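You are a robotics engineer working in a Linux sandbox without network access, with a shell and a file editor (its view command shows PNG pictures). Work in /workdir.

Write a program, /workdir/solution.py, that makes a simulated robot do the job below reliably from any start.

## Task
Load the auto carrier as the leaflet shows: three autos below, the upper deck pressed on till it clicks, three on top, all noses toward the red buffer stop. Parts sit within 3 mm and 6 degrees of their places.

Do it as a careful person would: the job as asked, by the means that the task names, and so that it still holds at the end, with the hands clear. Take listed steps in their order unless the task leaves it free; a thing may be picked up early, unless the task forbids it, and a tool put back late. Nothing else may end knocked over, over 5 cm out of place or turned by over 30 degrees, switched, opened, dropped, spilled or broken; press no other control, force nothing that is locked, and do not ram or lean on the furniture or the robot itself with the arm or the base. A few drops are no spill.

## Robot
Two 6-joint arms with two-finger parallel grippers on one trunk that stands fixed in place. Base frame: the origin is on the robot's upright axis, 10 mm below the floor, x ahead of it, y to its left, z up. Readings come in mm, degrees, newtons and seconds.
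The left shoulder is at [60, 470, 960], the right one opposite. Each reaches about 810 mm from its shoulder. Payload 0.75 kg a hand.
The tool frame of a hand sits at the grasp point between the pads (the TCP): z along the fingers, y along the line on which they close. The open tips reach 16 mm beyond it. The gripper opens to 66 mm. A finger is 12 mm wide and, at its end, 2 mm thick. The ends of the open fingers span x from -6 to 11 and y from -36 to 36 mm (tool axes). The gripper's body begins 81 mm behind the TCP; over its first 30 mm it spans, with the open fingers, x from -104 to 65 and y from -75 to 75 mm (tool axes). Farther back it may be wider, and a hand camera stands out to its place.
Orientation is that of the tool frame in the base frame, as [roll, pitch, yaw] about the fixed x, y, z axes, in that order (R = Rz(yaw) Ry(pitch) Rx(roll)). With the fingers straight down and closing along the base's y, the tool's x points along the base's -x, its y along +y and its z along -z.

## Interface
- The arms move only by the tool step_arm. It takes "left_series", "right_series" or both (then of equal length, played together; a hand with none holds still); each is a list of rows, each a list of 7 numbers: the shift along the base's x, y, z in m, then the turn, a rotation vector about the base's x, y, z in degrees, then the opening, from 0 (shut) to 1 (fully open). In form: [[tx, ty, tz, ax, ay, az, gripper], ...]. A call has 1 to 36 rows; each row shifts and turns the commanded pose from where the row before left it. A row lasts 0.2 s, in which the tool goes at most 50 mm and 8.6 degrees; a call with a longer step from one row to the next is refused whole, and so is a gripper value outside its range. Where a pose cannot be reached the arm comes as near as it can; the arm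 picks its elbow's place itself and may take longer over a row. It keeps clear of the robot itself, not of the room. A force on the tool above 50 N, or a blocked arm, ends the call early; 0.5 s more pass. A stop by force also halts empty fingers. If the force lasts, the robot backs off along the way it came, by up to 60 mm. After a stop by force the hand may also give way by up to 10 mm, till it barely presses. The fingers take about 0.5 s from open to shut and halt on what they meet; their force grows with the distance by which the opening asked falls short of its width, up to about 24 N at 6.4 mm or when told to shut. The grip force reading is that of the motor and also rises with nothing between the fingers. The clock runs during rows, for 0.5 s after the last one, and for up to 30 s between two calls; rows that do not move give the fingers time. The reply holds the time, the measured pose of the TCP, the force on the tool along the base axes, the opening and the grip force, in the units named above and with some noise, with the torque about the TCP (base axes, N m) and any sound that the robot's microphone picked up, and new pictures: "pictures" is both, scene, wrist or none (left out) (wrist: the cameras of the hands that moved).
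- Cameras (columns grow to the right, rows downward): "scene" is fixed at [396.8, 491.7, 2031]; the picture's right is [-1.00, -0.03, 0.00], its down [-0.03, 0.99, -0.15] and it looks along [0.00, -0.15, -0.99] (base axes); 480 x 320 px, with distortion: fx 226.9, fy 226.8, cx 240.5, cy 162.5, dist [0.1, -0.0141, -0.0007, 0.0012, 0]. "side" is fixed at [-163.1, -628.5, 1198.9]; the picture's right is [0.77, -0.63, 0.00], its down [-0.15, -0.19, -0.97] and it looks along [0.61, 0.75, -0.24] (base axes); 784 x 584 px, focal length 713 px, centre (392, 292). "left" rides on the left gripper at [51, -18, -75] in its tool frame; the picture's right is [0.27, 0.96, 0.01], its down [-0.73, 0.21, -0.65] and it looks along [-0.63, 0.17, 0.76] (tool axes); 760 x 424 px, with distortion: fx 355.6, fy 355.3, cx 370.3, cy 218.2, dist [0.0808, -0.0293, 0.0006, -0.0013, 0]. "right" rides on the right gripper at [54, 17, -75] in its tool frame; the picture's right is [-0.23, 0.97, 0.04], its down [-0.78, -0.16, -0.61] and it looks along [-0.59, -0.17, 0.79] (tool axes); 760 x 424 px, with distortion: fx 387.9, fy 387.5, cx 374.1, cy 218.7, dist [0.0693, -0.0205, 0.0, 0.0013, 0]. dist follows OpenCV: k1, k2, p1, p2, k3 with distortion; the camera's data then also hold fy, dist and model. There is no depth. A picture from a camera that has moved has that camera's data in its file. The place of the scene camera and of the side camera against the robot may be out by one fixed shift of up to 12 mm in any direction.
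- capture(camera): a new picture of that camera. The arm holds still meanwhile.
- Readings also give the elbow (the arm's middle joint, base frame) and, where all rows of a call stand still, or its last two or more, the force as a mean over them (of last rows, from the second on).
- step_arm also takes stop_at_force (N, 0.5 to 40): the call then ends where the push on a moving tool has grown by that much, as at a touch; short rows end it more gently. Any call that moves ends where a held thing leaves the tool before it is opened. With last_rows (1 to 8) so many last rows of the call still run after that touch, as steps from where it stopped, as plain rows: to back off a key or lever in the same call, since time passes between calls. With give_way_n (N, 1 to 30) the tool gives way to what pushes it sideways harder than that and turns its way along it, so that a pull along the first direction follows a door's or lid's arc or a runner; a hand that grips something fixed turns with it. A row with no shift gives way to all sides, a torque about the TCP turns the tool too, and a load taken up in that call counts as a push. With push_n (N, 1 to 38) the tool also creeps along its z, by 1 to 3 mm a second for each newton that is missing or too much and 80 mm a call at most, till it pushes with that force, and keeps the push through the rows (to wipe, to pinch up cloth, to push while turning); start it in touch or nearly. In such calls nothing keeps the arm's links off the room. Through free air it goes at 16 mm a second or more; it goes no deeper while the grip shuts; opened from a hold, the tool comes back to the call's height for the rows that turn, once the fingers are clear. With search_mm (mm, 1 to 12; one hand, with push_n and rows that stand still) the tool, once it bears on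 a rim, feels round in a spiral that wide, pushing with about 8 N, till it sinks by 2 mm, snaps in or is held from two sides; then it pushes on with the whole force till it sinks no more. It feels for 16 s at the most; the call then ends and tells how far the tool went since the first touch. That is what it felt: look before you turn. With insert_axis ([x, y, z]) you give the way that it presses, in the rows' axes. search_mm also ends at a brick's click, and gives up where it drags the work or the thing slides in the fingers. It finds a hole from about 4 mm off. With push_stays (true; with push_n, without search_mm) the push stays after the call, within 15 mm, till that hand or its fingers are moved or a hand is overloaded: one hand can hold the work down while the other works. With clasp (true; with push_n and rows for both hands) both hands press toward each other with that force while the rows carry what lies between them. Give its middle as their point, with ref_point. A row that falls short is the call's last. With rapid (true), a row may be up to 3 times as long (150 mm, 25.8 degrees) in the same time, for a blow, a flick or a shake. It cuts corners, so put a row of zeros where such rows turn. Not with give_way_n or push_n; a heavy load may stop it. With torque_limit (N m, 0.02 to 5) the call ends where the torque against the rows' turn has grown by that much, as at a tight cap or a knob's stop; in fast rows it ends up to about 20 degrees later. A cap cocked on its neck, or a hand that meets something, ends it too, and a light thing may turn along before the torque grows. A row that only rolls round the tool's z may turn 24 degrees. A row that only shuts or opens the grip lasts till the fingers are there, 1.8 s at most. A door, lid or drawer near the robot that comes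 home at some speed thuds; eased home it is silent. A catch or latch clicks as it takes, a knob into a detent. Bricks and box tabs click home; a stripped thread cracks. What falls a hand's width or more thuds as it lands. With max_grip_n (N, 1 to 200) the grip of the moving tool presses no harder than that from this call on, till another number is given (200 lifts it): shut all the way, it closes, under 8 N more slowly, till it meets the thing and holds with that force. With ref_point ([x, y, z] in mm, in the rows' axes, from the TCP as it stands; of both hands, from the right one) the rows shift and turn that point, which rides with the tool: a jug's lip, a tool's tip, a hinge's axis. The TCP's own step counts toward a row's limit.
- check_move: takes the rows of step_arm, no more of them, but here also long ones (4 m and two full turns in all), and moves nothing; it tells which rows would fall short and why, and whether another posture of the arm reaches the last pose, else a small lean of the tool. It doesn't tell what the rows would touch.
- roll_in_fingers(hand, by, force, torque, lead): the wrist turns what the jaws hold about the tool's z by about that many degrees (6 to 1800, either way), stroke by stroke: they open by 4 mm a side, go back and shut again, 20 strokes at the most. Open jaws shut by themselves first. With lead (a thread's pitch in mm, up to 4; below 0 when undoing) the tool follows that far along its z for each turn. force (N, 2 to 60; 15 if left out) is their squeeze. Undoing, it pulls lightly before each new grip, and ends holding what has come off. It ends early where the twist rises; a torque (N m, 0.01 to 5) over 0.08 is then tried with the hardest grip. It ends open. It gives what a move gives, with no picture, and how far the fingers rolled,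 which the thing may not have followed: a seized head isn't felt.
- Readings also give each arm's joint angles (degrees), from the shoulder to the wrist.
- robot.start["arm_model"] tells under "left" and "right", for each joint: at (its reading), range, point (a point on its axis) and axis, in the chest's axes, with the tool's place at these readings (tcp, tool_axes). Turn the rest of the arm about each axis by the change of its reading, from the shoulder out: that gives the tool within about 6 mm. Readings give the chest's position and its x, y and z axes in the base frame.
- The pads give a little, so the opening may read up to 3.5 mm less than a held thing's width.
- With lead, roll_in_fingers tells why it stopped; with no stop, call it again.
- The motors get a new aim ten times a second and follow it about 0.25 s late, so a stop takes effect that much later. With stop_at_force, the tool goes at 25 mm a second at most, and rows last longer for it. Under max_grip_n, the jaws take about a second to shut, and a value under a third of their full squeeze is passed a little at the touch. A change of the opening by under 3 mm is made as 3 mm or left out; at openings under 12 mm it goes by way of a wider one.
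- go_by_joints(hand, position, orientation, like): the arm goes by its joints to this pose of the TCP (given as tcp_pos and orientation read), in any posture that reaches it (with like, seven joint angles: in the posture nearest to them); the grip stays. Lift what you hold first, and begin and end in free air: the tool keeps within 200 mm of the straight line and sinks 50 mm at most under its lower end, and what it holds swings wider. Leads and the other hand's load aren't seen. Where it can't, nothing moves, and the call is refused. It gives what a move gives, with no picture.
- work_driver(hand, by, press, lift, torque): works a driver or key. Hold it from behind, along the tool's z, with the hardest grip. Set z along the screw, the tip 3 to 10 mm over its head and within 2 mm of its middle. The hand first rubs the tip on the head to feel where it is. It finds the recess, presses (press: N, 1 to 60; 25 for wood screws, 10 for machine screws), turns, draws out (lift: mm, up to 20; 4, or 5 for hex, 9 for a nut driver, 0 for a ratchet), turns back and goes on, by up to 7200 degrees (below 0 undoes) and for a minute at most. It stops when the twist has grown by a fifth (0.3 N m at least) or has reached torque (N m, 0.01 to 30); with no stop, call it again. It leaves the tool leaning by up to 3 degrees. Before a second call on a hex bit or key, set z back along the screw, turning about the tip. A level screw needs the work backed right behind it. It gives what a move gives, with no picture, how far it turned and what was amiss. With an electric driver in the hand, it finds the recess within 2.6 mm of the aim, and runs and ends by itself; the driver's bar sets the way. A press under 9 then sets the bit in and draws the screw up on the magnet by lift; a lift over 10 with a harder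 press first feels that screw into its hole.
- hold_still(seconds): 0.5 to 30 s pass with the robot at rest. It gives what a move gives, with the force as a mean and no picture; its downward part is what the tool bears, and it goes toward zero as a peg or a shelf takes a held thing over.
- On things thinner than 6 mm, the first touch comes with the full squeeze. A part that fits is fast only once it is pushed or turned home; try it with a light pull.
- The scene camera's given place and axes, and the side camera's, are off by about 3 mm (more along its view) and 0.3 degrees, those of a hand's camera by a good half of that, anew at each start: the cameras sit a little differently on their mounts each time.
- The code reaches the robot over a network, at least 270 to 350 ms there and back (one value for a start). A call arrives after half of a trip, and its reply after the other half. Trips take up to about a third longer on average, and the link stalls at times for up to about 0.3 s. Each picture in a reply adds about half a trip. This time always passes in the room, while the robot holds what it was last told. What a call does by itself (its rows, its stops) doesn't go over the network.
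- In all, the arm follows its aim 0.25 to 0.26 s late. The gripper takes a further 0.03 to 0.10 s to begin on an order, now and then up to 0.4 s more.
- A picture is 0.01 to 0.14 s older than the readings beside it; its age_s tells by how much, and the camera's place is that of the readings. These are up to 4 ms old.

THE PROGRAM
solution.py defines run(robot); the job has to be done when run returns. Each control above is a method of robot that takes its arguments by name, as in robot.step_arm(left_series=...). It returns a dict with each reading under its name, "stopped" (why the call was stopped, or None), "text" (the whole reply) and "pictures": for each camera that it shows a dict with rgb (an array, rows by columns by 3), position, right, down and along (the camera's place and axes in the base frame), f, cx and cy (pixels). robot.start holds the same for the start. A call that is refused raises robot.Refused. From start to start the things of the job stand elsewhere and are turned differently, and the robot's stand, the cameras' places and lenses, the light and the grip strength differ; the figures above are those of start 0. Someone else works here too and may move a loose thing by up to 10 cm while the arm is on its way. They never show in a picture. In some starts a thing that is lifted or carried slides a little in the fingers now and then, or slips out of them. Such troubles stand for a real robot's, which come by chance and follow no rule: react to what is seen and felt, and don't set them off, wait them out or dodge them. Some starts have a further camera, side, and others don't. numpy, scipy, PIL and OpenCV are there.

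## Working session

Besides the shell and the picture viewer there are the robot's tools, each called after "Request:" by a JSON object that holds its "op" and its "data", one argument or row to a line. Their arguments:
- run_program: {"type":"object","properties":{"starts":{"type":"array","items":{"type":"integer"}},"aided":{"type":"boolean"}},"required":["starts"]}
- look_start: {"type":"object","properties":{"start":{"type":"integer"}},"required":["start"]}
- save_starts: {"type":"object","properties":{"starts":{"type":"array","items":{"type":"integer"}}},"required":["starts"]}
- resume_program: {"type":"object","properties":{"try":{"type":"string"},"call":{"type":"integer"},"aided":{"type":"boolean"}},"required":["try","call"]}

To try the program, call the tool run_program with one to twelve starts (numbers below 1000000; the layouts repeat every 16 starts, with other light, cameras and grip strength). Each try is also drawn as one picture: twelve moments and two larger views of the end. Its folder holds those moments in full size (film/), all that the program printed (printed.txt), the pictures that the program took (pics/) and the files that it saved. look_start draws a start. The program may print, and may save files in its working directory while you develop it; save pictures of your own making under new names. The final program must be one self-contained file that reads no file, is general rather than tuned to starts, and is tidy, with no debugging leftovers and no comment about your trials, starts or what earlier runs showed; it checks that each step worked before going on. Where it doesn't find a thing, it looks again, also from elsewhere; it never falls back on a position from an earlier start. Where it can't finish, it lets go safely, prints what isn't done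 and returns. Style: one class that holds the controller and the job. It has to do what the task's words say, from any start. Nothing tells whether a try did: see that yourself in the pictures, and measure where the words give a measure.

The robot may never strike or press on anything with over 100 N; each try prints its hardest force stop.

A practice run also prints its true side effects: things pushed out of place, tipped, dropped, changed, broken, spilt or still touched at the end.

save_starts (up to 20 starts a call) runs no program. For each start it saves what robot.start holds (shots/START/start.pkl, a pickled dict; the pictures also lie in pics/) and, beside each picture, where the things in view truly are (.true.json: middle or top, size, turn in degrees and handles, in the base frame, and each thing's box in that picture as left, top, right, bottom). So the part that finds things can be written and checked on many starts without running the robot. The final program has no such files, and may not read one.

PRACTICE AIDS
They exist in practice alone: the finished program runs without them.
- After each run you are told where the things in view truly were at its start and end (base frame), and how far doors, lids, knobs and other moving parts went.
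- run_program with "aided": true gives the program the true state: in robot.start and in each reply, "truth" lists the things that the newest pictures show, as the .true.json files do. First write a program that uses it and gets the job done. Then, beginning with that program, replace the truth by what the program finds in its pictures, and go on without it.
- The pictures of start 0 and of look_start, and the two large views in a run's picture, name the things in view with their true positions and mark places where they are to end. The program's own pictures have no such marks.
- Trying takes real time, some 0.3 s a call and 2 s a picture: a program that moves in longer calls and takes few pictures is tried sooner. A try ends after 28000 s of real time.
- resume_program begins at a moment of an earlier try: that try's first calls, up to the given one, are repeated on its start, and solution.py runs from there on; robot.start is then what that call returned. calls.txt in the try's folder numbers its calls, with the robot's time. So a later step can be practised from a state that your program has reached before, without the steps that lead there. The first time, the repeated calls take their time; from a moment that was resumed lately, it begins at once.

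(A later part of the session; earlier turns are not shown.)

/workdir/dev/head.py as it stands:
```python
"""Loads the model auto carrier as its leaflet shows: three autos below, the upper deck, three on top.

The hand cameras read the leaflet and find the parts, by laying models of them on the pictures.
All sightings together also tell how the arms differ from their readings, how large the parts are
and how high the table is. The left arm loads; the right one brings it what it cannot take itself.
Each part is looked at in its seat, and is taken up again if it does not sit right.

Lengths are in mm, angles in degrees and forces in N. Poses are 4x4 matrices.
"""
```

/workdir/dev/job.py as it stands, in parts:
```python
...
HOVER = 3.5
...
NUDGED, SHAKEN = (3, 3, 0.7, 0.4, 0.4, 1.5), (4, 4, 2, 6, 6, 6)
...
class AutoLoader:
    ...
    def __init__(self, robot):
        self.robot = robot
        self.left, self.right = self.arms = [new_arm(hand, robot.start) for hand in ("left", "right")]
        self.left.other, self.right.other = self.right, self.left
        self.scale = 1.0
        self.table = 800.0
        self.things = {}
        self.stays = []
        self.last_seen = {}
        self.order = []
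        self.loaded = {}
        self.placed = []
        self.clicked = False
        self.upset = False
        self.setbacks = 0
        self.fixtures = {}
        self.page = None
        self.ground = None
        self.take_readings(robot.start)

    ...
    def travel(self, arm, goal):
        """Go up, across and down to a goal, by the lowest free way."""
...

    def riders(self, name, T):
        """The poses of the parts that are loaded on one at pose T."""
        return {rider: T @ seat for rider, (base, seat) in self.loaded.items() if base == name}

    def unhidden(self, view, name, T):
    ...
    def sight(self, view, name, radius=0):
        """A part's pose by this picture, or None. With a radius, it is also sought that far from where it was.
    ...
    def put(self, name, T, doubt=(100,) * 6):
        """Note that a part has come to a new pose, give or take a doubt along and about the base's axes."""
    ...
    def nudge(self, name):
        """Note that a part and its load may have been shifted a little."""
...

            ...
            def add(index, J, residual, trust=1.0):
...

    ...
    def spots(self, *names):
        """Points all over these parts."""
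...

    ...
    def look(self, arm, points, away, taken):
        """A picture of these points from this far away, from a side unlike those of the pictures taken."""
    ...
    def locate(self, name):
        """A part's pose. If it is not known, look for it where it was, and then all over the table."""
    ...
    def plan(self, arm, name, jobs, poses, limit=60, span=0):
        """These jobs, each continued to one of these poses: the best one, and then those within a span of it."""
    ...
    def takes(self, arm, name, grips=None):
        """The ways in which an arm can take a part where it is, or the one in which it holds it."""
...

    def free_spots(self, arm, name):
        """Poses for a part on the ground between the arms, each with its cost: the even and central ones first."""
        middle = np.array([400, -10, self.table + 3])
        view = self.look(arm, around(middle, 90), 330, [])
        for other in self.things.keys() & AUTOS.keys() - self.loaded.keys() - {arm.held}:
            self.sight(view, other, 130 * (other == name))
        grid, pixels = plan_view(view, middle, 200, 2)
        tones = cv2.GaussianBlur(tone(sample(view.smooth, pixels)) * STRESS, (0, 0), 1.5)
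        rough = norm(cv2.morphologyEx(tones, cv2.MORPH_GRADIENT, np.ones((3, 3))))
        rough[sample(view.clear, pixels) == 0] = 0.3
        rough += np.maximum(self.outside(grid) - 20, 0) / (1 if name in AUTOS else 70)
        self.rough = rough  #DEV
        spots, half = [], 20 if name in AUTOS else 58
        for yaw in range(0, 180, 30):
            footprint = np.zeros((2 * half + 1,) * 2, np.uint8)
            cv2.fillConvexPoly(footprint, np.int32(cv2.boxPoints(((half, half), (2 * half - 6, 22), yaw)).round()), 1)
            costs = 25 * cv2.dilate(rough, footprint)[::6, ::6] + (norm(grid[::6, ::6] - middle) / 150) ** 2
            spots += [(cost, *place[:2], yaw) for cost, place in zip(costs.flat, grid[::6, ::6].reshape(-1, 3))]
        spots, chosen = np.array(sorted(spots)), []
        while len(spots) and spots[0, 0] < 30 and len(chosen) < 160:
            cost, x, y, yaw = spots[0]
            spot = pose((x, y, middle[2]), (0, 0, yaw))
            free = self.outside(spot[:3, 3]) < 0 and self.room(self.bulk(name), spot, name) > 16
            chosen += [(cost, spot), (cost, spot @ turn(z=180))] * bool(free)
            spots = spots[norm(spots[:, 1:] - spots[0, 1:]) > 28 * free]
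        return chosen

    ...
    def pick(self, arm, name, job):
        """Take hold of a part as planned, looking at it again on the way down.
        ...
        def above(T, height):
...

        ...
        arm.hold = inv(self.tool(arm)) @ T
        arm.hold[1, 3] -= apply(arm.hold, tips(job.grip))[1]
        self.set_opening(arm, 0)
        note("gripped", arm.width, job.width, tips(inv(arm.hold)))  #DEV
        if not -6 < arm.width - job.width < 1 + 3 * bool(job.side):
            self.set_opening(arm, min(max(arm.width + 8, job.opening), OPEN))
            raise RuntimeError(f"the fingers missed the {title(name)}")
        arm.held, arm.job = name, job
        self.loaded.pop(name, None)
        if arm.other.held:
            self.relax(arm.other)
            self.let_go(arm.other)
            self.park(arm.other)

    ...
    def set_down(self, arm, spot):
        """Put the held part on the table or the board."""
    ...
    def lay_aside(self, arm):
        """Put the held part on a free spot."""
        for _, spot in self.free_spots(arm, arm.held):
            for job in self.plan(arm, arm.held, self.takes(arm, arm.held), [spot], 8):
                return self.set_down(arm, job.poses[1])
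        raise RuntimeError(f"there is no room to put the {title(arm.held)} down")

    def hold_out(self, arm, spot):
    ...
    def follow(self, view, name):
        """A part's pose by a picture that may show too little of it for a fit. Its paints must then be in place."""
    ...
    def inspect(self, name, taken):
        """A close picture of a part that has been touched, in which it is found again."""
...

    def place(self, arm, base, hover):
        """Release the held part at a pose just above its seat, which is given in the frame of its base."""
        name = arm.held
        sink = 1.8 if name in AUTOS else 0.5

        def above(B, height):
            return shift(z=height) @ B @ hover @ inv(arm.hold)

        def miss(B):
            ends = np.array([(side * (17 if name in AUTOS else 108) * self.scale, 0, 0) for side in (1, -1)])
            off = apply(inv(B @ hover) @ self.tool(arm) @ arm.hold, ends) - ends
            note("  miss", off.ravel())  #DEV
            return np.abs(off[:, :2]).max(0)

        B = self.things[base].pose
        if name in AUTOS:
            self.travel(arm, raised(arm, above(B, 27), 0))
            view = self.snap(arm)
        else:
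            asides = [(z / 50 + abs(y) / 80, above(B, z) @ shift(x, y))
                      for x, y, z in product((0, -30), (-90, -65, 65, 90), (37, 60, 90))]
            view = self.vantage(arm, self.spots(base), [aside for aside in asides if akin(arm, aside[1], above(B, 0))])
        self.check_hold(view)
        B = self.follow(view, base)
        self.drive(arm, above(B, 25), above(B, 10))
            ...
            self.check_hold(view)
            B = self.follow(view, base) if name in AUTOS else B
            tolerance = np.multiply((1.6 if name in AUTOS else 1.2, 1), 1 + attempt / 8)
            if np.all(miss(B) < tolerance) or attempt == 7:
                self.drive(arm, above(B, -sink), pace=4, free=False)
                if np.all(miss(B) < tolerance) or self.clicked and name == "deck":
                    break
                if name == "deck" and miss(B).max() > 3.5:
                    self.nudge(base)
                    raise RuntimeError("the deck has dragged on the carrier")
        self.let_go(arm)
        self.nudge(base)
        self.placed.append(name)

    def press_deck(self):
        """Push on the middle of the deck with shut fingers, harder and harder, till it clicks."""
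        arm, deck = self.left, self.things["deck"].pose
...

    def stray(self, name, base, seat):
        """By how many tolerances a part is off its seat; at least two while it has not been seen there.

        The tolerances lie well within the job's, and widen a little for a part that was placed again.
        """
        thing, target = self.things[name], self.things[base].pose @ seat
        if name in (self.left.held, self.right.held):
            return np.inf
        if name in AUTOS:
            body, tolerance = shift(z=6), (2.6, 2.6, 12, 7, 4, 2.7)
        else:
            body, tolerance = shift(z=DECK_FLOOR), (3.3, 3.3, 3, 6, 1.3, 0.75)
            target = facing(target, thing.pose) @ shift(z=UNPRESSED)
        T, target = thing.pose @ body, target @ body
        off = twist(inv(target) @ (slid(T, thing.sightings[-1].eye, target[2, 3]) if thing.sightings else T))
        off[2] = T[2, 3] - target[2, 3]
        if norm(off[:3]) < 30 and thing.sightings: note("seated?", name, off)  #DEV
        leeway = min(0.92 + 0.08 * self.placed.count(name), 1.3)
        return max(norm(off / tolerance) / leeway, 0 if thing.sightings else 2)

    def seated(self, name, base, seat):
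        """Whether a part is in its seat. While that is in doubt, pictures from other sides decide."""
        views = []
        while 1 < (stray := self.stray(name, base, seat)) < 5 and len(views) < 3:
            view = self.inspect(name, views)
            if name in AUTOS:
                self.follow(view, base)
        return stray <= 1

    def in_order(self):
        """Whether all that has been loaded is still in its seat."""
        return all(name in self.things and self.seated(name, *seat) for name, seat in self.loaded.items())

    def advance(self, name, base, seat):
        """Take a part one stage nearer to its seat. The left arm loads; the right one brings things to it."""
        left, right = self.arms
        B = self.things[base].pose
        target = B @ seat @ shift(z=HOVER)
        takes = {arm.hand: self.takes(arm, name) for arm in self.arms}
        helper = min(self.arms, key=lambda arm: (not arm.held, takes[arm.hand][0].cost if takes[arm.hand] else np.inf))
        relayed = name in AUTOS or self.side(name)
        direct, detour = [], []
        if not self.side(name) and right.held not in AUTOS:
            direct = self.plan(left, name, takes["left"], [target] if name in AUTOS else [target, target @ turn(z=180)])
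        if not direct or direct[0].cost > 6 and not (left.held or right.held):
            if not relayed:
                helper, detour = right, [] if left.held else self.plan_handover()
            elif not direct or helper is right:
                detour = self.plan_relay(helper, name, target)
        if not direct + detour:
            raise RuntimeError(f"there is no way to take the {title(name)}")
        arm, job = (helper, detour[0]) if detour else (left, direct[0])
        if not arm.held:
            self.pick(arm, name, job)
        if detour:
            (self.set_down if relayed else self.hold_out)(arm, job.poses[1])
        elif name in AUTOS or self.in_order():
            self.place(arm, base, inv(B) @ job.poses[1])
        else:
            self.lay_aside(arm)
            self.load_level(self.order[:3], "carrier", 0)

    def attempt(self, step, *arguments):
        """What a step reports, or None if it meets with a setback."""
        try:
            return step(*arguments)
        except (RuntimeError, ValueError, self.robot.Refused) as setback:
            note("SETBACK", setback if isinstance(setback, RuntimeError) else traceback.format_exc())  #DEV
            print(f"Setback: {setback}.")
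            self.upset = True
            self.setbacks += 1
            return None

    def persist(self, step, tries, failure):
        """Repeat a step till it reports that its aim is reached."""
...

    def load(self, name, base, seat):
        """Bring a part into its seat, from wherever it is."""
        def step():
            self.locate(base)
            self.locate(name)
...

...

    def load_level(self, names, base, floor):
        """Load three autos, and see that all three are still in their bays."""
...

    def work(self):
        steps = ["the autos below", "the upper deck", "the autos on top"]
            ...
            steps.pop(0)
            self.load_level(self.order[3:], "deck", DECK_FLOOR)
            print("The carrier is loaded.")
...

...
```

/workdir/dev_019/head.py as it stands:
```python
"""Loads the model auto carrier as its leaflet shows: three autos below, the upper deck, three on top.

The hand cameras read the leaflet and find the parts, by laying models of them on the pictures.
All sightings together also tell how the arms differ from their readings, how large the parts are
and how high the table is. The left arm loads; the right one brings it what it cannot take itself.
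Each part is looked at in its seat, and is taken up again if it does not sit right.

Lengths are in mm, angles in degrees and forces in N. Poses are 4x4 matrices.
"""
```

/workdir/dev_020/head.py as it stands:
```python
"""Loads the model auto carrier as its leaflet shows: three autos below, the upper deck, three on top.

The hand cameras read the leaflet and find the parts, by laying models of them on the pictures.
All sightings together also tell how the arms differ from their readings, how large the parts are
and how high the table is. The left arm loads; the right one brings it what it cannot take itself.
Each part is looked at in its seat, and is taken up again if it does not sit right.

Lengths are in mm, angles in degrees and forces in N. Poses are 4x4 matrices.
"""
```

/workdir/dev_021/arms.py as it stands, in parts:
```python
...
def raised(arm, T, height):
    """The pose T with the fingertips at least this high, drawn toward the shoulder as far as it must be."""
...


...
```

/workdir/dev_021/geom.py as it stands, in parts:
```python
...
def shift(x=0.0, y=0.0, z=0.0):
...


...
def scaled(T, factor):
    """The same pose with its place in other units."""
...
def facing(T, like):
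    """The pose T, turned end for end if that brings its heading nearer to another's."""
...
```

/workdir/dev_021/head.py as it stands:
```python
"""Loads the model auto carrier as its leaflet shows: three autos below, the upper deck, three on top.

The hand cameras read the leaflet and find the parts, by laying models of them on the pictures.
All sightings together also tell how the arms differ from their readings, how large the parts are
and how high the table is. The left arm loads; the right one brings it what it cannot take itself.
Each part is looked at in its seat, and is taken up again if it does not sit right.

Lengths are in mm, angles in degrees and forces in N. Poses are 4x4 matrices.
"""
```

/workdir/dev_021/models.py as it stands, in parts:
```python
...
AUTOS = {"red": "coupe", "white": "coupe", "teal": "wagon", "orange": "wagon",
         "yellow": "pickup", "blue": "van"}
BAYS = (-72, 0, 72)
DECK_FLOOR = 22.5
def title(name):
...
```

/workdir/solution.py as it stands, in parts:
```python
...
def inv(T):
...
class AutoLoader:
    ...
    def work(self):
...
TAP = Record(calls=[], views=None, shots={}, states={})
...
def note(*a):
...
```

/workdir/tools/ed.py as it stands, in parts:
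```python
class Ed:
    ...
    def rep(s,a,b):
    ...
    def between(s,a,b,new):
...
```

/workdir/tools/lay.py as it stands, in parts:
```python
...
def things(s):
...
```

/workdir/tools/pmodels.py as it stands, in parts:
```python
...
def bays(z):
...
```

```bash
cd /workdir && export OMP_NUM_THREADS=1 OPENBLAS_NUM_THREADS=1 && python3 - <<'E'
import sys; sys.path.insert(0,'tools')
from ed import Ed
with Ed('dev/job.py') as e:
    e.rep('''        """Put the held part on a free spot."""
        for _, spot in self.free_spots(arm, arm.held):
            for job in self.plan(arm, arm.held, self.takes(arm, arm.held), [spot], 8):
                return self.set_down(arm, job.poses[1])
        raise RuntimeError(f"there is no room to put the {title(arm.held)} down")
''','''        """Put the held part on a free spot, or else back where it was taken."""
        for limit, (_, spot) in product((8, 30), self.free_spots(arm, arm.held)):
            for job in self.plan(arm, arm.held, self.takes(arm, arm.held), [spot], limit):
                return self.set_down(arm, job.poses[1])
        return self.set_down(arm, arm.job.poses[0])
''')
    e.rep('''        B = self.things[base].pose
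        if name in AUTOS:
            self.travel(arm, raised(arm, above(B, 27), 0))''','''        self.placed.append(name)
        B = self.things[base].pose
        if name in AUTOS:
            self.travel(arm, raised(arm, above(B, 27), 0))''')
    e.rep('''        self.nudge(base)
        self.placed.append(name)
''','''        self.nudge(base)
''')
    e.rep('''    def in_order(self):
        """Whether all that has been loaded is still in its seat."""
        return all(name in self.things and self.seated(name, *seat) for name, seat in self.loaded.items())
''','''    def unseated(self, base):
        """The autos that were loaded on a base and are no longer in their seats."""
        return [name for name in self.riders(base, np.eye(4))
                if name in AUTOS and not (name in self.things and self.seated(name, *self.loaded[name]))]
''')
    e.rep('''        """Take a part one stage nearer to its seat. The left arm loads; the right one brings things to it."""
''','''        """Take a part one stage nearer to its seat. The left arm loads; the right one brings things to it.

        Close up, one bay looks like the next. So after a failed placing the whole base is looked at again.
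        """
''')
    e.rep('''        if not arm.held:
            self.pick(arm, name, job)
        if detour:
            (self.set_down if relayed else self.hold_out)(arm, job.poses[1])
        elif name in AUTOS or self.in_order():
            self.place(arm, base, inv(B) @ job.poses[1])
        else:
            self.lay_aside(arm)
            self.load_level(self.order[:3], "carrier", 0)
''','''        wary = arm.held or name == "deck"
        if name in AUTOS and name in self.placed and not detour:
            self.sight(self.look(arm, self.spots(base), 290, []), base, 130)
        if not arm.held:
            self.pick(arm, name, job)
        if detour:
            (self.set_down if relayed else self.hold_out)(arm, job.poses[1])
        elif wary and (strays := self.unseated(base)):
            self.lay_aside(arm)
            for stray in strays:
                self.load(stray, *self.loaded[stray])
        else:
            self.place(arm, base, inv(B) @ job.poses[1])
''')
E
sed -i 's/p=j.plan(a,.deck.,j.takes(a,.deck.),\[spot\],8)/p=j.plan(a,"deck",j.takes(a,"deck"),[spot],30)/' tools/p4.py; python3 tools/p4.py 8 16; grep -n "in_order\|placed" dev/job.py; cat dev/arms.py
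```

```text
8 4 spots None 1.4s | 34 spots 14 c14.4 (404 -54 0) out 52 plan 17.4 1.4s
9 46 spots 37 c13.7 (476 66 -30) out 33 plan 0.4 1.4s | 32 spots 0 c7.6 (416 42 90) out 13 plan 8.7 1.5s
10 56 spots 0 c7.8 (476 6 29) out 19 plan 17.5 1.7s | 156 spots 1 c7.7 (464 -18 -120) out 10 plan 17.7 1.4s
11 54 spots 0 c7.5 (416 -6 29) out 17 plan 3.7 1.6s | 58 spots 1 c7.5 (416 6 -30) out 26 plan 0.6 1.5s
12 32 spots 14 c10.5 (428 -18 29) out 27 plan 17.2 1.7s | 72 spots None 1.7s
13 160 spots 0 c7.5 (404 -6 0) out 16 plan 1.4 0.5s | 160 spots 1 c7.5 (404 -6 -60) out -24 plan 29.5 0.5s
14 132 spots 1 c7.6 (440 -6 -90) out -13 plan 2.4 1.6s | 160 spots 0 c7.5 (404 -6 0) out 6 plan 1.5 1.0s
15 42 spots None 1.6s | 60 spots 0 c7.7 (464 -6 29) out 14 plan 9.1 1.6s
37:        self.placed = []
819:        self.placed.append(name)
874:        The tolerances lie well within the job's, and widen a little for a part that was placed again.
888:        leeway = min(0.92 + 0.08 * self.placed.count(name), 1.3)
928:        if name in AUTOS and name in self.placed and not detour:
from leaflet import *
# ---- BEGIN
# ------------------------------------------------------------------ arms

JOINTS = [0, 1, 3, 4, 5, 6]
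OPEN = 66.0
TIP = np.array([3.0, 0.0, 16.1])
WRIST = 200.0
REACH = 588.0
FINGER = [[(8.0, 0.0, 16.1), (-2.0, 0.0, 16.1), (8.0, 1.8, 16.1), (-2.0, 1.8, 16.1)],
          [(14.9, 2.4, -8.9), (-10.6, 2.4, -8.9), (13.0, 12.9, -8.9), (-8.8, 12.9, -8.9)],
          [(24, 5, -42), (-22, 5, -42), (19, 36, -46), (-19, 36, -46)],
          [(15, 1, -100), (-15, 1, -100), (19, 44, -100), (-19, 44, -100)]]
GRIPPER = [across((25, 60, -81), (-25, 60, -81), (40, 70, -130), (-40, 70, -130), (45, 45, -240), (-45, 45, -240)),
           across((66, 42, -61), (70, 42, -90), (25, 42, -70), (45, 42, -130)),
           across((-106, 24, -102), (-60, 24, -93), (-106, 24, -140), (-30, 24, -140))]


def fingers(opening):
    """Both fingers in the tool's frame, piece by piece from the tips on."""
    return Record(solids=[np.array([(x, side * (opening / 2 + y), z) for x, y, z in near + far])
                          for near, far in zip(FINGER, FINGER[1:]) for side in (1, -1)])


@cache
def bulk(name, size):
    """The room that a part of this scale takes up, or a hand with this opening."""
    if name == "hand":
        blocks = GRIPPER + fingers(size).solids
    elif name == "carrier":
        blocks = size * np.array([slab(0, 0, 150, 35, -33, -19), slab(0, 0, 135, 18.3, -19, 3.8)])
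    else:
        x, y, z = size * np.abs(BODIES[name].spots).max(0)
        blocks = [slab(0, 0, x, y, 0, z)]
    return shape([("tyre", block) for block in blocks])


def distance(one, A, other, B):
    """About how far apart two bodies are at these poses; below zero where they overlap."""
    def outside(points, body):
        return np.maximum.reduceat(points @ body.planes[:, :3].T + body.planes[:, 3], body.first, axis=1).min()

    T = inv(B) @ A
    return min(outside(apply(T, one.spots[::3]), other), outside(apply(inv(T), other.spots[::3]), one))


def tips(T):
    return apply(T, TIP)


def hand_pose(place, yaw=0.0, lean=0.0):
    """The tool's pose with its fingertips here. Leaning turns the camera toward straight down."""
    return pose(place, (0, 0, yaw)) @ turn(y=180 + lean) @ shift(*-TIP)


def read_pose(reply, hand):
    T = shift(*reply[hand + "_tcp_pos"])
    T[:3, :3] = Rotation.from_euler("xyz", reply[hand + "_orientation"], degrees=True).as_matrix()
    return T


def frame(place, directions):
    """The pose with this place and, nearly, these three axes."""
    return pose(place, Rotation.from_matrix(np.transpose(directions)).as_rotvec(degrees=True))


def camera_pose(picture):
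    return frame(picture["position"], [picture["right"], picture["down"], picture["along"]])


def new_arm(hand, start):
    """An arm's geometry and state.

    offsets and mount_errors tell how the true joints and the true camera differ from their
    readings. play holds what lies between a command and the readings that it leads to: a fixed
    shift, a fixed turn, each joint's sag and each joint's dead band.
    """
    model = start["arm_model"][hand]
    chest = frame(start["chest position"], start["chest axes"])
    points = apply(chest, model["point"])[JOINTS]
    directions = np.array(model["axis"])[JOINTS] @ chest[:3, :3].T
    directions /= norm(directions)[:, None]
    screws = np.zeros((6, 4, 4))
    screws[:, :3, :3] = np.cross(np.eye(3), directions[:, None])
    screws[:, :3, 3] = np.cross(points, directions)
    home = np.array(model["at"])[JOINTS]
    tool = read_pose(start, hand)
    mount = inv(tool) @ camera_pose(start["pictures"][hand])
    return Record(hand=hand, points=points, directions=directions, screws=screws, home=home,
                  limits=np.array(model["range"])[JOINTS], tool=chest @ frame(model["tcp"], model["tool_axes"]),
                  mount=mount, true_mount=mount, mount_errors=[], offsets=np.zeros(6), joints=home, command=tool,
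                  play=np.array([0, 0, 8, 0, 0, 0, 0, 1.1, 0.2, 0, 0.2, 0, 0.3, 0.7, 0.4, 0.15, 0.06, 0.38]),
                  play_doubt=np.diag(np.square([2, 2, 5, 1, 1, 1, 0.1, 0.15, 0.7, 0.2, 0.3, 0.2,
                                                0.06, 0.14, 0.08, 0.03, 0.01, 0.08])),
                  opening=OPEN, width=start[hand + "_gripper_width"], held=None, hold=None, job=None,
                  parked=False, lens=develop(start["pictures"][hand]))


def forward(arm, joints):
    """The tool's pose at these joint angles, and its shift and turn for a degree of each joint."""
    angles = np.radians(joints - arm.home)[:, None, None]
    chain = np.eye(4) + np.sin(angles) * arm.screws + (1 - np.cos(angles)) * arm.screws @ arm.screws
    for i in range(1, 6):
        chain[i] = chain[i - 1] @ chain[i]
    T = chain[5] @ arm.tool
    directions = np.einsum("nij,nj->ni", chain[:, :3, :3], arm.directions)
    points = np.einsum("nij,nj->ni", chain[:, :3, :3], arm.points) + chain[:, :3, 3]
    return T, np.hstack([np.radians(np.cross(directions, T[:3, 3] - points)), directions]).T


def backward(arm, T, joints):
    """The joint angles, near the given ones, that bring the tool nearest to a pose."""
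    for _ in range(25):
        now, J = forward(arm, joints)
        step = np.linalg.solve(J.T @ J + 1e-3 * np.eye(6), J.T @ gap(now, T))
        size = np.abs(step).max()
        joints = joints + step * 20 / max(size, 20)
        if size < 0.02:
            break
    return joints


def stretch(arm, T):
    """How far the wrist is from the shoulder."""
    return norm(apply(T, (0, 0, -WRIST)) - arm.points[1])


def raised(arm, T, height):
    """The pose T with the fingertips at least this high, drawn toward the shoulder as far as it must be."""
    T = shift(z=max(height - tips(T)[2], 0)) @ T
    x, y, z = apply(T, (0, 0, -WRIST)) - arm.points[1]
    excess = max(1 - np.sqrt(max(REACH ** 2 - z ** 2, 0)) / np.hypot(x, y), 0)
    return shift(-excess * x, -excess * y) @ T


def posture(arm, T, roomy=False):
    """The joint angles for a pose, with the elbow up and the wrist bent down; None if there are none.

    A roomy posture leaves the joints room for corrections. Any other may fall a little short at their limits.
    """
    if not 240 + 20 * roomy < stretch(arm, T) < REACH + 10 - 9 * roomy:
        return None
    x, y, _ = apply(T, (0, 0, -WRIST)) - arm.points[1]
    swing = np.degrees(np.arctan2(y, x)) * arm.directions[0, 2]
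    joints = backward(arm, T, np.array([swing, 25, 75, 0, 80, (swing + heading(T)) % 360 - 180]))
    joints = (joints + 180) % 360 - 180
    low, high = arm.limits.T + arm.offsets
    inside = np.all(np.minimum(joints - low, high - joints) > ((5, 5, 5, 5, 5, 11) if roomy else -3))
    bent = joints[4] > 8 + 11 * roomy and abs(joints[3]) < 90 - 9 * roomy
    if inside and bent and norm(gap(forward(arm, joints)[0], T)) < 0.1:
        return np.clip(joints, low + 1, high - 1)
    return None


def akin(arm, A, B):
    """Whether the arm gets from near one pose to another without swinging a joint round."""
    first, last = posture(arm, raised(arm, A, 0)), posture(arm, B)
    return first is not None and last is not None and np.abs(last - first).max() < 55


def between(arm, first, last, pace):
    """Joint angles along the tool's straight way from one posture to another, without the first."""
    a, b = forward(arm, first)[0][:3, 3], forward(arm, last)[0][:3, 3]
    count = 1 + int(max(norm(b - a) / pace, np.abs(last - first).max() / 7))
    way = []
    for part in np.arange(1, count) / count:
        joints = first + part * (last - first)
        T = forward(arm, joints)[0]
        T[:3, 3] = a + part * (b - a)
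        way.append(backward(arm, T, joints) if stretch(arm, T) < REACH + 10 else joints)
    return way + [last]


def loading(arm, joints):
    """How much of its usual sag and dead band each joint has: the shoulder's grow as the arm reaches out."""
    wrist = apply(forward(arm, joints)[0], (0, 0, -WRIST)) - arm.points[1]
    return np.array([1, 0.2 + norm(wrist[:2]) / 500, 1, 1, 1, 1])


def command_for(arm, joints, sense):
    """The command after which the joints rest at these readings, if each comes from this side."""
    T = forward(arm, joints + loading(arm, joints) * (sense * arm.play[12:] - arm.play[6:12]))[0]
    return shift(*-arm.play[:3]) @ T @ turn(*-arm.play[3:6])


def learn_play(arm, went, travel):
    """A Kalman step on an arm's play, from where the last command has left the joints."""
    T, J = forward(arm, arm.joints)
    back, load = inv(J), loading(arm, arm.joints)
    band = load * arm.play[12:]
    lag = back @ gap(command_for(arm, arm.joints, 0), arm.command)
    strain, moving = np.clip(lag / band, -1, 1), np.minimum(3 * np.abs(went), 1)
    sense = moving * np.sign(went) + 0.9 * (1 - moving) * strain
    stuck = 1 - np.maximum(moving, 0.8 * strain ** 2)
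    surprise = sense * band - lag
    H = np.hstack([back[:, :3], back[:, 3:] @ T[:3, :3], np.diag(load), -np.diag(sense * load)])
    noise = np.diag(np.square([0.11, 0.3, 0.14, 0.14, 0.27, 0.1]) + 1.3 * stuck * band ** 2)
    noise += back * np.repeat([2.5, 0.2], 3) @ back.T
    drift = np.square([0.02, 0.075, 0.04, 0.075, 0.055, 0.05]) * min(travel / 30 + 0.02, 2)
    P = arm.play_doubt + np.diag(np.r_[np.repeat([0.45, 0.001], 3), drift, np.zeros(6)])
    if surprise @ np.linalg.solve(H @ P @ H.T + noise, surprise) > 20:
        P[:6, :6] += np.diag(np.square([10, 10, 10, 2, 2, 2]))
    gain = P @ H.T @ inv(H @ P @ H.T + noise)
    arm.play = arm.play + gain @ surprise
    arm.play[12:] = np.maximum(arm.play[12:], 0.03)
    arm.play_doubt = P - gain @ H @ P


def doubt_play(arm):
    """Trust what has been learnt of an arm's play less, since something has pushed on the hand."""
    arm.play_doubt[:6, :6] += np.diag(np.square([8, 8, 10, 1, 1, 1]))


def learn_mount(arm, view):
    """Find how the camera truly sits on its hand, from where a picture shows the open fingertips."""
    ends = shape([("tyre", corners) for corners in fingers(arm.width).solids[:2]])
    found = fit(view, ends, inv(arm.mount), (2, 2, 2.5, 0.15, 0.15, 0.15), view.clear, (26, 14, 6, 3, 3))
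    arm.mount_errors.append(twist(inv(found.pose @ arm.mount)))
    error = np.median(arm.mount_errors, 0)
    arm.true_mount = arm.mount @ pose(error[:3], error[3:])


def true_camera(arm, joints):
    """The hand camera's true pose at these joint readings, with the tool's pose and Jacobian."""
    tool, J = forward(arm, joints + arm.offsets)
    return tool @ arm.true_mount, tool, J
```

```bash
cd /workdir && export OMP_NUM_THREADS=1 OPENBLAS_NUM_THREADS=1 && python3 - <<'E'
import sys; sys.path.insert(0,'tools')
from ed import Ed
with Ed('dev/job.py') as e:
    e.rep('self.loaded = {}','self.loaded = set()')
    e.rep('''    def riders(self, name, T):
        """The poses of the parts that are loaded on one at pose T."""
        return {rider: T @ seat for rider, (base, seat) in self.loaded.items() if base == name}
''','''    def base(self, name):
        """The part with which one goes along once it is loaded."""
        return "carrier" if name in ["deck", *self.order[:3]] else "deck"

    def seat(self, name):
        """Where a part belongs, in the frame of its base."""
        if name not in AUTOS:
            return np.eye(4)
        level, bay = divmod(self.order.index(name), 3)
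        return scaled(shift(BAYS[bay], 0, level * DECK_FLOOR), self.scale)

    def riders(self, name, T):
        """The poses of the parts that are loaded on one at pose T."""
        return {rider: T @ self.seat(rider) for rider in self.loaded if self.base(rider) == name}
''')
    e.rep('- self.loaded.keys() -','- self.loaded -')
    e.rep('self.loaded.pop(name, None)','self.loaded.discard(name)')
    e.rep('''    def place(self, arm, base, hover):
        """Release the held part at a pose just above its seat, which is given in the frame of its base."""
        name = arm.held
''','''    def place(self, arm, hover):
        """Release the held part at a pose just above its seat, which is given in the frame of its base."""
        name, base = arm.held, self.base(arm.held)
''')
    e.rep('def stray(self, name, base, seat):','def stray(self, name):')
    e.rep('self.things[name], self.things[base].pose @ seat','self.things[name], self.things[self.base(name)].pose @ self.seat(name)')
    e.between('    def seated(self, name, base, seat):','        takes = {arm.hand','''    def seated(self, name):
        """Whether a part is in its seat. While that is in doubt, pictures from other sides decide."""
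        views = []
        while 1 < (stray := self.stray(name)) < 5 and len(views) < 3:
            view = self.inspect(name, views)
            if name in AUTOS:
                self.follow(view, self.base(name))
        return stray <= 1

    def advance(self, name):
        """Take a part one stage nearer to its seat. The left arm loads; the right one brings things to it.

        Close up, one bay looks like the next. So after a failed placing the whole base is looked at again.
        """
        (left, right), base = self.arms, self.base(name)
        B = self.things[base].pose
        target = B @ self.seat(name) @ shift(z=HOVER)
''')
    e.between('        wary = arm.held or name','    def attempt','''        to_check = [auto for auto in self.order if auto in self.riders(base, B)] if arm.held or name == "deck" else []
        if name in AUTOS and name in self.placed and not detour:
            self.sight(self.look(arm, self.spots(base), 290, []), base, 130)
        if not arm.held:
            self.pick(arm, name, job)
        if detour:
            (self.set_down if relayed else self.hold_out)(arm, job.poses[1])
        elif all(auto in self.things and self.seated(auto) for auto in to_check):
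            self.place(arm, inv(B) @ job.poses[1])
        else:
            self.lay_aside(arm)
            self.load_level(to_check)

''')
    e.between('    def load(self, name, base, seat):','    def work','''    def load(self, name):
        """Bring a part into its seat, from wherever it is."""
        def step():
            self.locate(self.base(name))
            self.locate(name)
            return name == "deck" and self.clicked or self.seated(name) or self.advance(name)

        self.persist(step, 14, f"the {title(name)} could not be put in its place")
        self.loaded.add(name)

    def load_level(self, names):
        """Load these autos, and see that all of them are still in their bays."""
        for _ in range(6):
            for name in names:
                self.load(name)
            if all(self.things[name].sightings for name in names):
                return
        raise TimeoutError(f"the autos do not stay in their bays on the {self.base(names[0])}")

    def fit_deck(self):
        """Set the deck into its sockets and press it home. From then on the carrier goes where the deck goes."""
        def step():
            self.load("deck")
            self.loaded.remove("deck")
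            self.press_deck()
            self.put("deck", self.things["deck"].pose, NUDGED if self.clicked else (5,) * 6)
            self.inspect("deck", [])
            if not self.clicked:
                self.advance("deck")
            return self.clicked

        self.clicked = False
        self.persist(step, 5, "the deck does not click into place")
        self.loaded.add("carrier")
        self.put("deck", facing(self.things["deck"].pose, self.things["carrier"].pose), (2, 2, 2, 1, 1, 1))

''')
    e.rep('self.load_level(self.order[:3], "carrier", 0)','self.load_level(self.order[:3])')
    e.rep('self.load_level(self.order[3:], "deck", DECK_FLOOR)','self.load_level(self.order[3:])')
E
cat tools/ed.py; sed -n 875,1030p dev/job.py
```

```text
class Ed:
    def __init__(s,p): s.p='/workdir/'+p;s.s=open(s.p).read()
    def __enter__(s): return s
    def __exit__(s,t,*a):
        if t is None: open(s.p,'w').write(s.s)
    def rep(s,a,b):
        assert s.s.count(a)==1,(s.s.count(a),a)
        s.s=s.s.replace(a,b)
    def between(s,a,b,new):
        assert s.s.count(a)==1,(s.s.count(a),a)
        i=s.s.index(a);k=s.s.index(b,i) if b else len(s.s);s.s=s.s[:i]+new+s.s[k:]
                    break
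            arm.command = arm.command @ shift(z=7 + force)
            doubt_play(arm)
            self.drive(arm, shift(z=30) @ touch, pace=8)

    # ------------------------------------------------------------- steps

    def stray(self, name):
        """By how many tolerances a part is off its seat; at least two while it has not been seen there.

        The tolerances lie well within the job's, and widen a little for a part that was placed again.
        """
        thing, target = self.things[name], self.things[self.base(name)].pose @ self.seat(name)
        if name in (self.left.held, self.right.held):
            return np.inf
        if name in AUTOS:
            body, tolerance = shift(z=6), (2.6, 2.6, 12, 7, 4, 2.7)
        else:
            body, tolerance = shift(z=DECK_FLOOR), (3.3, 3.3, 3, 6, 1.3, 0.75)
            target = facing(target, thing.pose) @ shift(z=UNPRESSED)
        T, target = thing.pose @ body, target @ body
        off = twist(inv(target) @ (slid(T, thing.sightings[-1].eye, target[2, 3]) if thing.sightings else T))
        off[2] = T[2, 3] - target[2, 3]
        if norm(off[:3]) < 30 and thing.sightings: note("seated?", name, off)  #DEV
        leeway = min(0.92 + 0.08 * self.placed.count(name), 1.3)
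        return max(norm(off / tolerance) / leeway, 0 if thing.sightings else 2)

    def seated(self, name):
        """Whether a part is in its seat. While that is in doubt, pictures from other sides decide."""
        views = []
        while 1 < (stray := self.stray(name)) < 5 and len(views) < 3:
            view = self.inspect(name, views)
            if name in AUTOS:
                self.follow(view, self.base(name))
        return stray <= 1

    def advance(self, name):
        """Take a part one stage nearer to its seat. The left arm loads; the right one brings things to it.

        Close up, one bay looks like the next. So after a failed placing the whole base is looked at again.
        """
        (left, right), base = self.arms, self.base(name)
        B = self.things[base].pose
        target = B @ self.seat(name) @ shift(z=HOVER)
        takes = {arm.hand: self.takes(arm, name) for arm in self.arms}
        helper = min(self.arms, key=lambda arm: (not arm.held, takes[arm.hand][0].cost if takes[arm.hand] else np.inf))
        relayed = name in AUTOS or self.side(name)
        direct, detour = [], []
        if not self.side(name) and right.held not in AUTOS:
            direct = self.plan(left, name, takes["left"], [target] if name in AUTOS else [target, target @ turn(z=180)])
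        if not direct or direct[0].cost > 6 and not (left.held or right.held):
            if not relayed:
                helper, detour = right, [] if left.held else self.plan_handover()
            elif not direct or helper is right:
                detour = self.plan_relay(helper, name, target)
        if not direct + detour:
            raise RuntimeError(f"there is no way to take the {title(name)}")
        arm, job = (helper, detour[0]) if detour else (left, direct[0])
        to_check = [auto for auto in self.order if auto in self.riders(base, B)] if arm.held or name == "deck" else []
        if name in AUTOS and name in self.placed and not detour:
            self.sight(self.look(arm, self.spots(base), 290, []), base, 130)
        if not arm.held:
            self.pick(arm, name, job)
        if detour:
            (self.set_down if relayed else self.hold_out)(arm, job.poses[1])
        elif all(auto in self.things and self.seated(auto) for auto in to_check):
            self.place(arm, inv(B) @ job.poses[1])
        else:
            self.lay_aside(arm)
            self.load_level(to_check)

    def attempt(self, step, *arguments):
        """What a step reports, or None if it meets with a setback."""
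        try:
            return step(*arguments)
        except (RuntimeError, ValueError, self.robot.Refused) as setback:
            note("SETBACK", setback if isinstance(setback, RuntimeError) else traceback.format_exc())  #DEV
            print(f"Setback: {setback}.")
            self.upset = True
            self.setbacks += 1
            return None

    def persist(self, step, tries, failure):
        """Repeat a step till it reports that its aim is reached."""
        for _ in range(tries):
            keep(self)  #DEV
            if self.attempt(step):
                self.setbacks = 0
                return
        raise TimeoutError(failure)

    def load(self, name):
        """Bring a part into its seat, from wherever it is."""
        def step():
            self.locate(self.base(name))
            self.locate(name)
            return name == "deck" and self.clicked or self.seated(name) or self.advance(name)

        self.persist(step, 14, f"the {title(name)} could not be put in its place")
        self.loaded.add(name)

    def load_level(self, names):
        """Load these autos, and see that all of them are still in their bays."""
        for _ in range(6):
            for name in names:
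                self.load(name)
            if all(self.things[name].sightings for name in names):
                return
        raise TimeoutError(f"the autos do not stay in their bays on the {self.base(names[0])}")

    def fit_deck(self):
        """Set the deck into its sockets and press it home. From then on the carrier goes where the deck goes."""
        def step():
            self.load("deck")
            self.loaded.remove("deck")
            self.press_deck()
            self.put("deck", self.things["deck"].pose, NUDGED if self.clicked else (5,) * 6)
            self.inspect("deck", [])
            if not self.clicked:
                self.advance("deck")
            return self.clicked

        self.clicked = False
        self.persist(step, 5, "the deck does not click into place")
        self.loaded.add("carrier")
        self.put("deck", facing(self.things["deck"].pose, self.things["carrier"].pose), (2, 2, 2, 1, 1, 1))

    def work(self):
        steps = ["the autos below", "the upper deck", "the autos on top"]
        try:
            self.order = self.read_leaflet()
            self.survey_table()
            self.load_level(self.order[:3])
            steps.pop(0)
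            self.fit_deck()
            steps.pop(0)
            self.load_level(self.order[3:])
            print("The carrier is loaded.")
        except (RuntimeError, ValueError, TimeoutError, self.robot.Refused) as failure:
            note(traceback.format_exc())  #DEV
            print(f"Stopped, as {failure}. Not done: {', '.join(steps)}.")
        for arm in self.arms:
            self.withdraw(arm)

    def withdraw(self, arm):
        """Put down whatever the hand still holds, and take it clear."""
        for put_down in (self.lay_aside, self.lower):
            if arm.held:
                self.attempt(put_down, arm)
        self.attempt(self.open_wide, arm)
        self.attempt(self.park, arm)


def run(robot):
    AutoLoader(robot).work()
```

```bash
cd /workdir && export OMP_NUM_THREADS=1 OPENBLAS_NUM_THREADS=1 && cat > exp/sab.py <<'E'
def print(*a):
    note('PRINT', *a)
    if not str(a[0]).startswith('Setback'): __import__('builtins').print(*a)
class Sab(AutoLoader):
    done = False
    def place(self, arm, hover):
        name = arm.held
        mode = int(abs(self.robot.start['left_tcp_pos'][0]) * 10) % 3
        if not self.done and name == self.order[(0, 1, 4)[mode]]:
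            self.done = True
            print('sabotage mode', mode)
            base = self.base(name)
            self.put(base, self.things[base].pose @ shift((1, -1, 1)[mode] * 72 * self.scale), NUDGED)
        super().place(arm, hover)
def main(robot):
    TAP.job = j = Sab(robot)
    j.work()
E
python3 tools/build.py dev exp/sab.py && python3 -c "
import ast;ast.parse(open('/workdir/solution.py').read())" && python3 - <<'E'
import pickle,glob
for f in sorted(glob.glob('/workdir/runs/020*/log.pkl')):
    r=pickle.load(open(f,'rb'))[0];print(f[14:-8],int(abs(r['left_tcp_pos'][0])*10)%3,end='; ')
E
```

```text
020_start53 0; 020_start55 0; 020_start57 0; 020_start58 0; 020_start59 0; 020_start60 0; 020_start61 1; 020_start62 2; 020_start63 0; 020_start64 1; 020_start65 1; 020_start66 1; 
```

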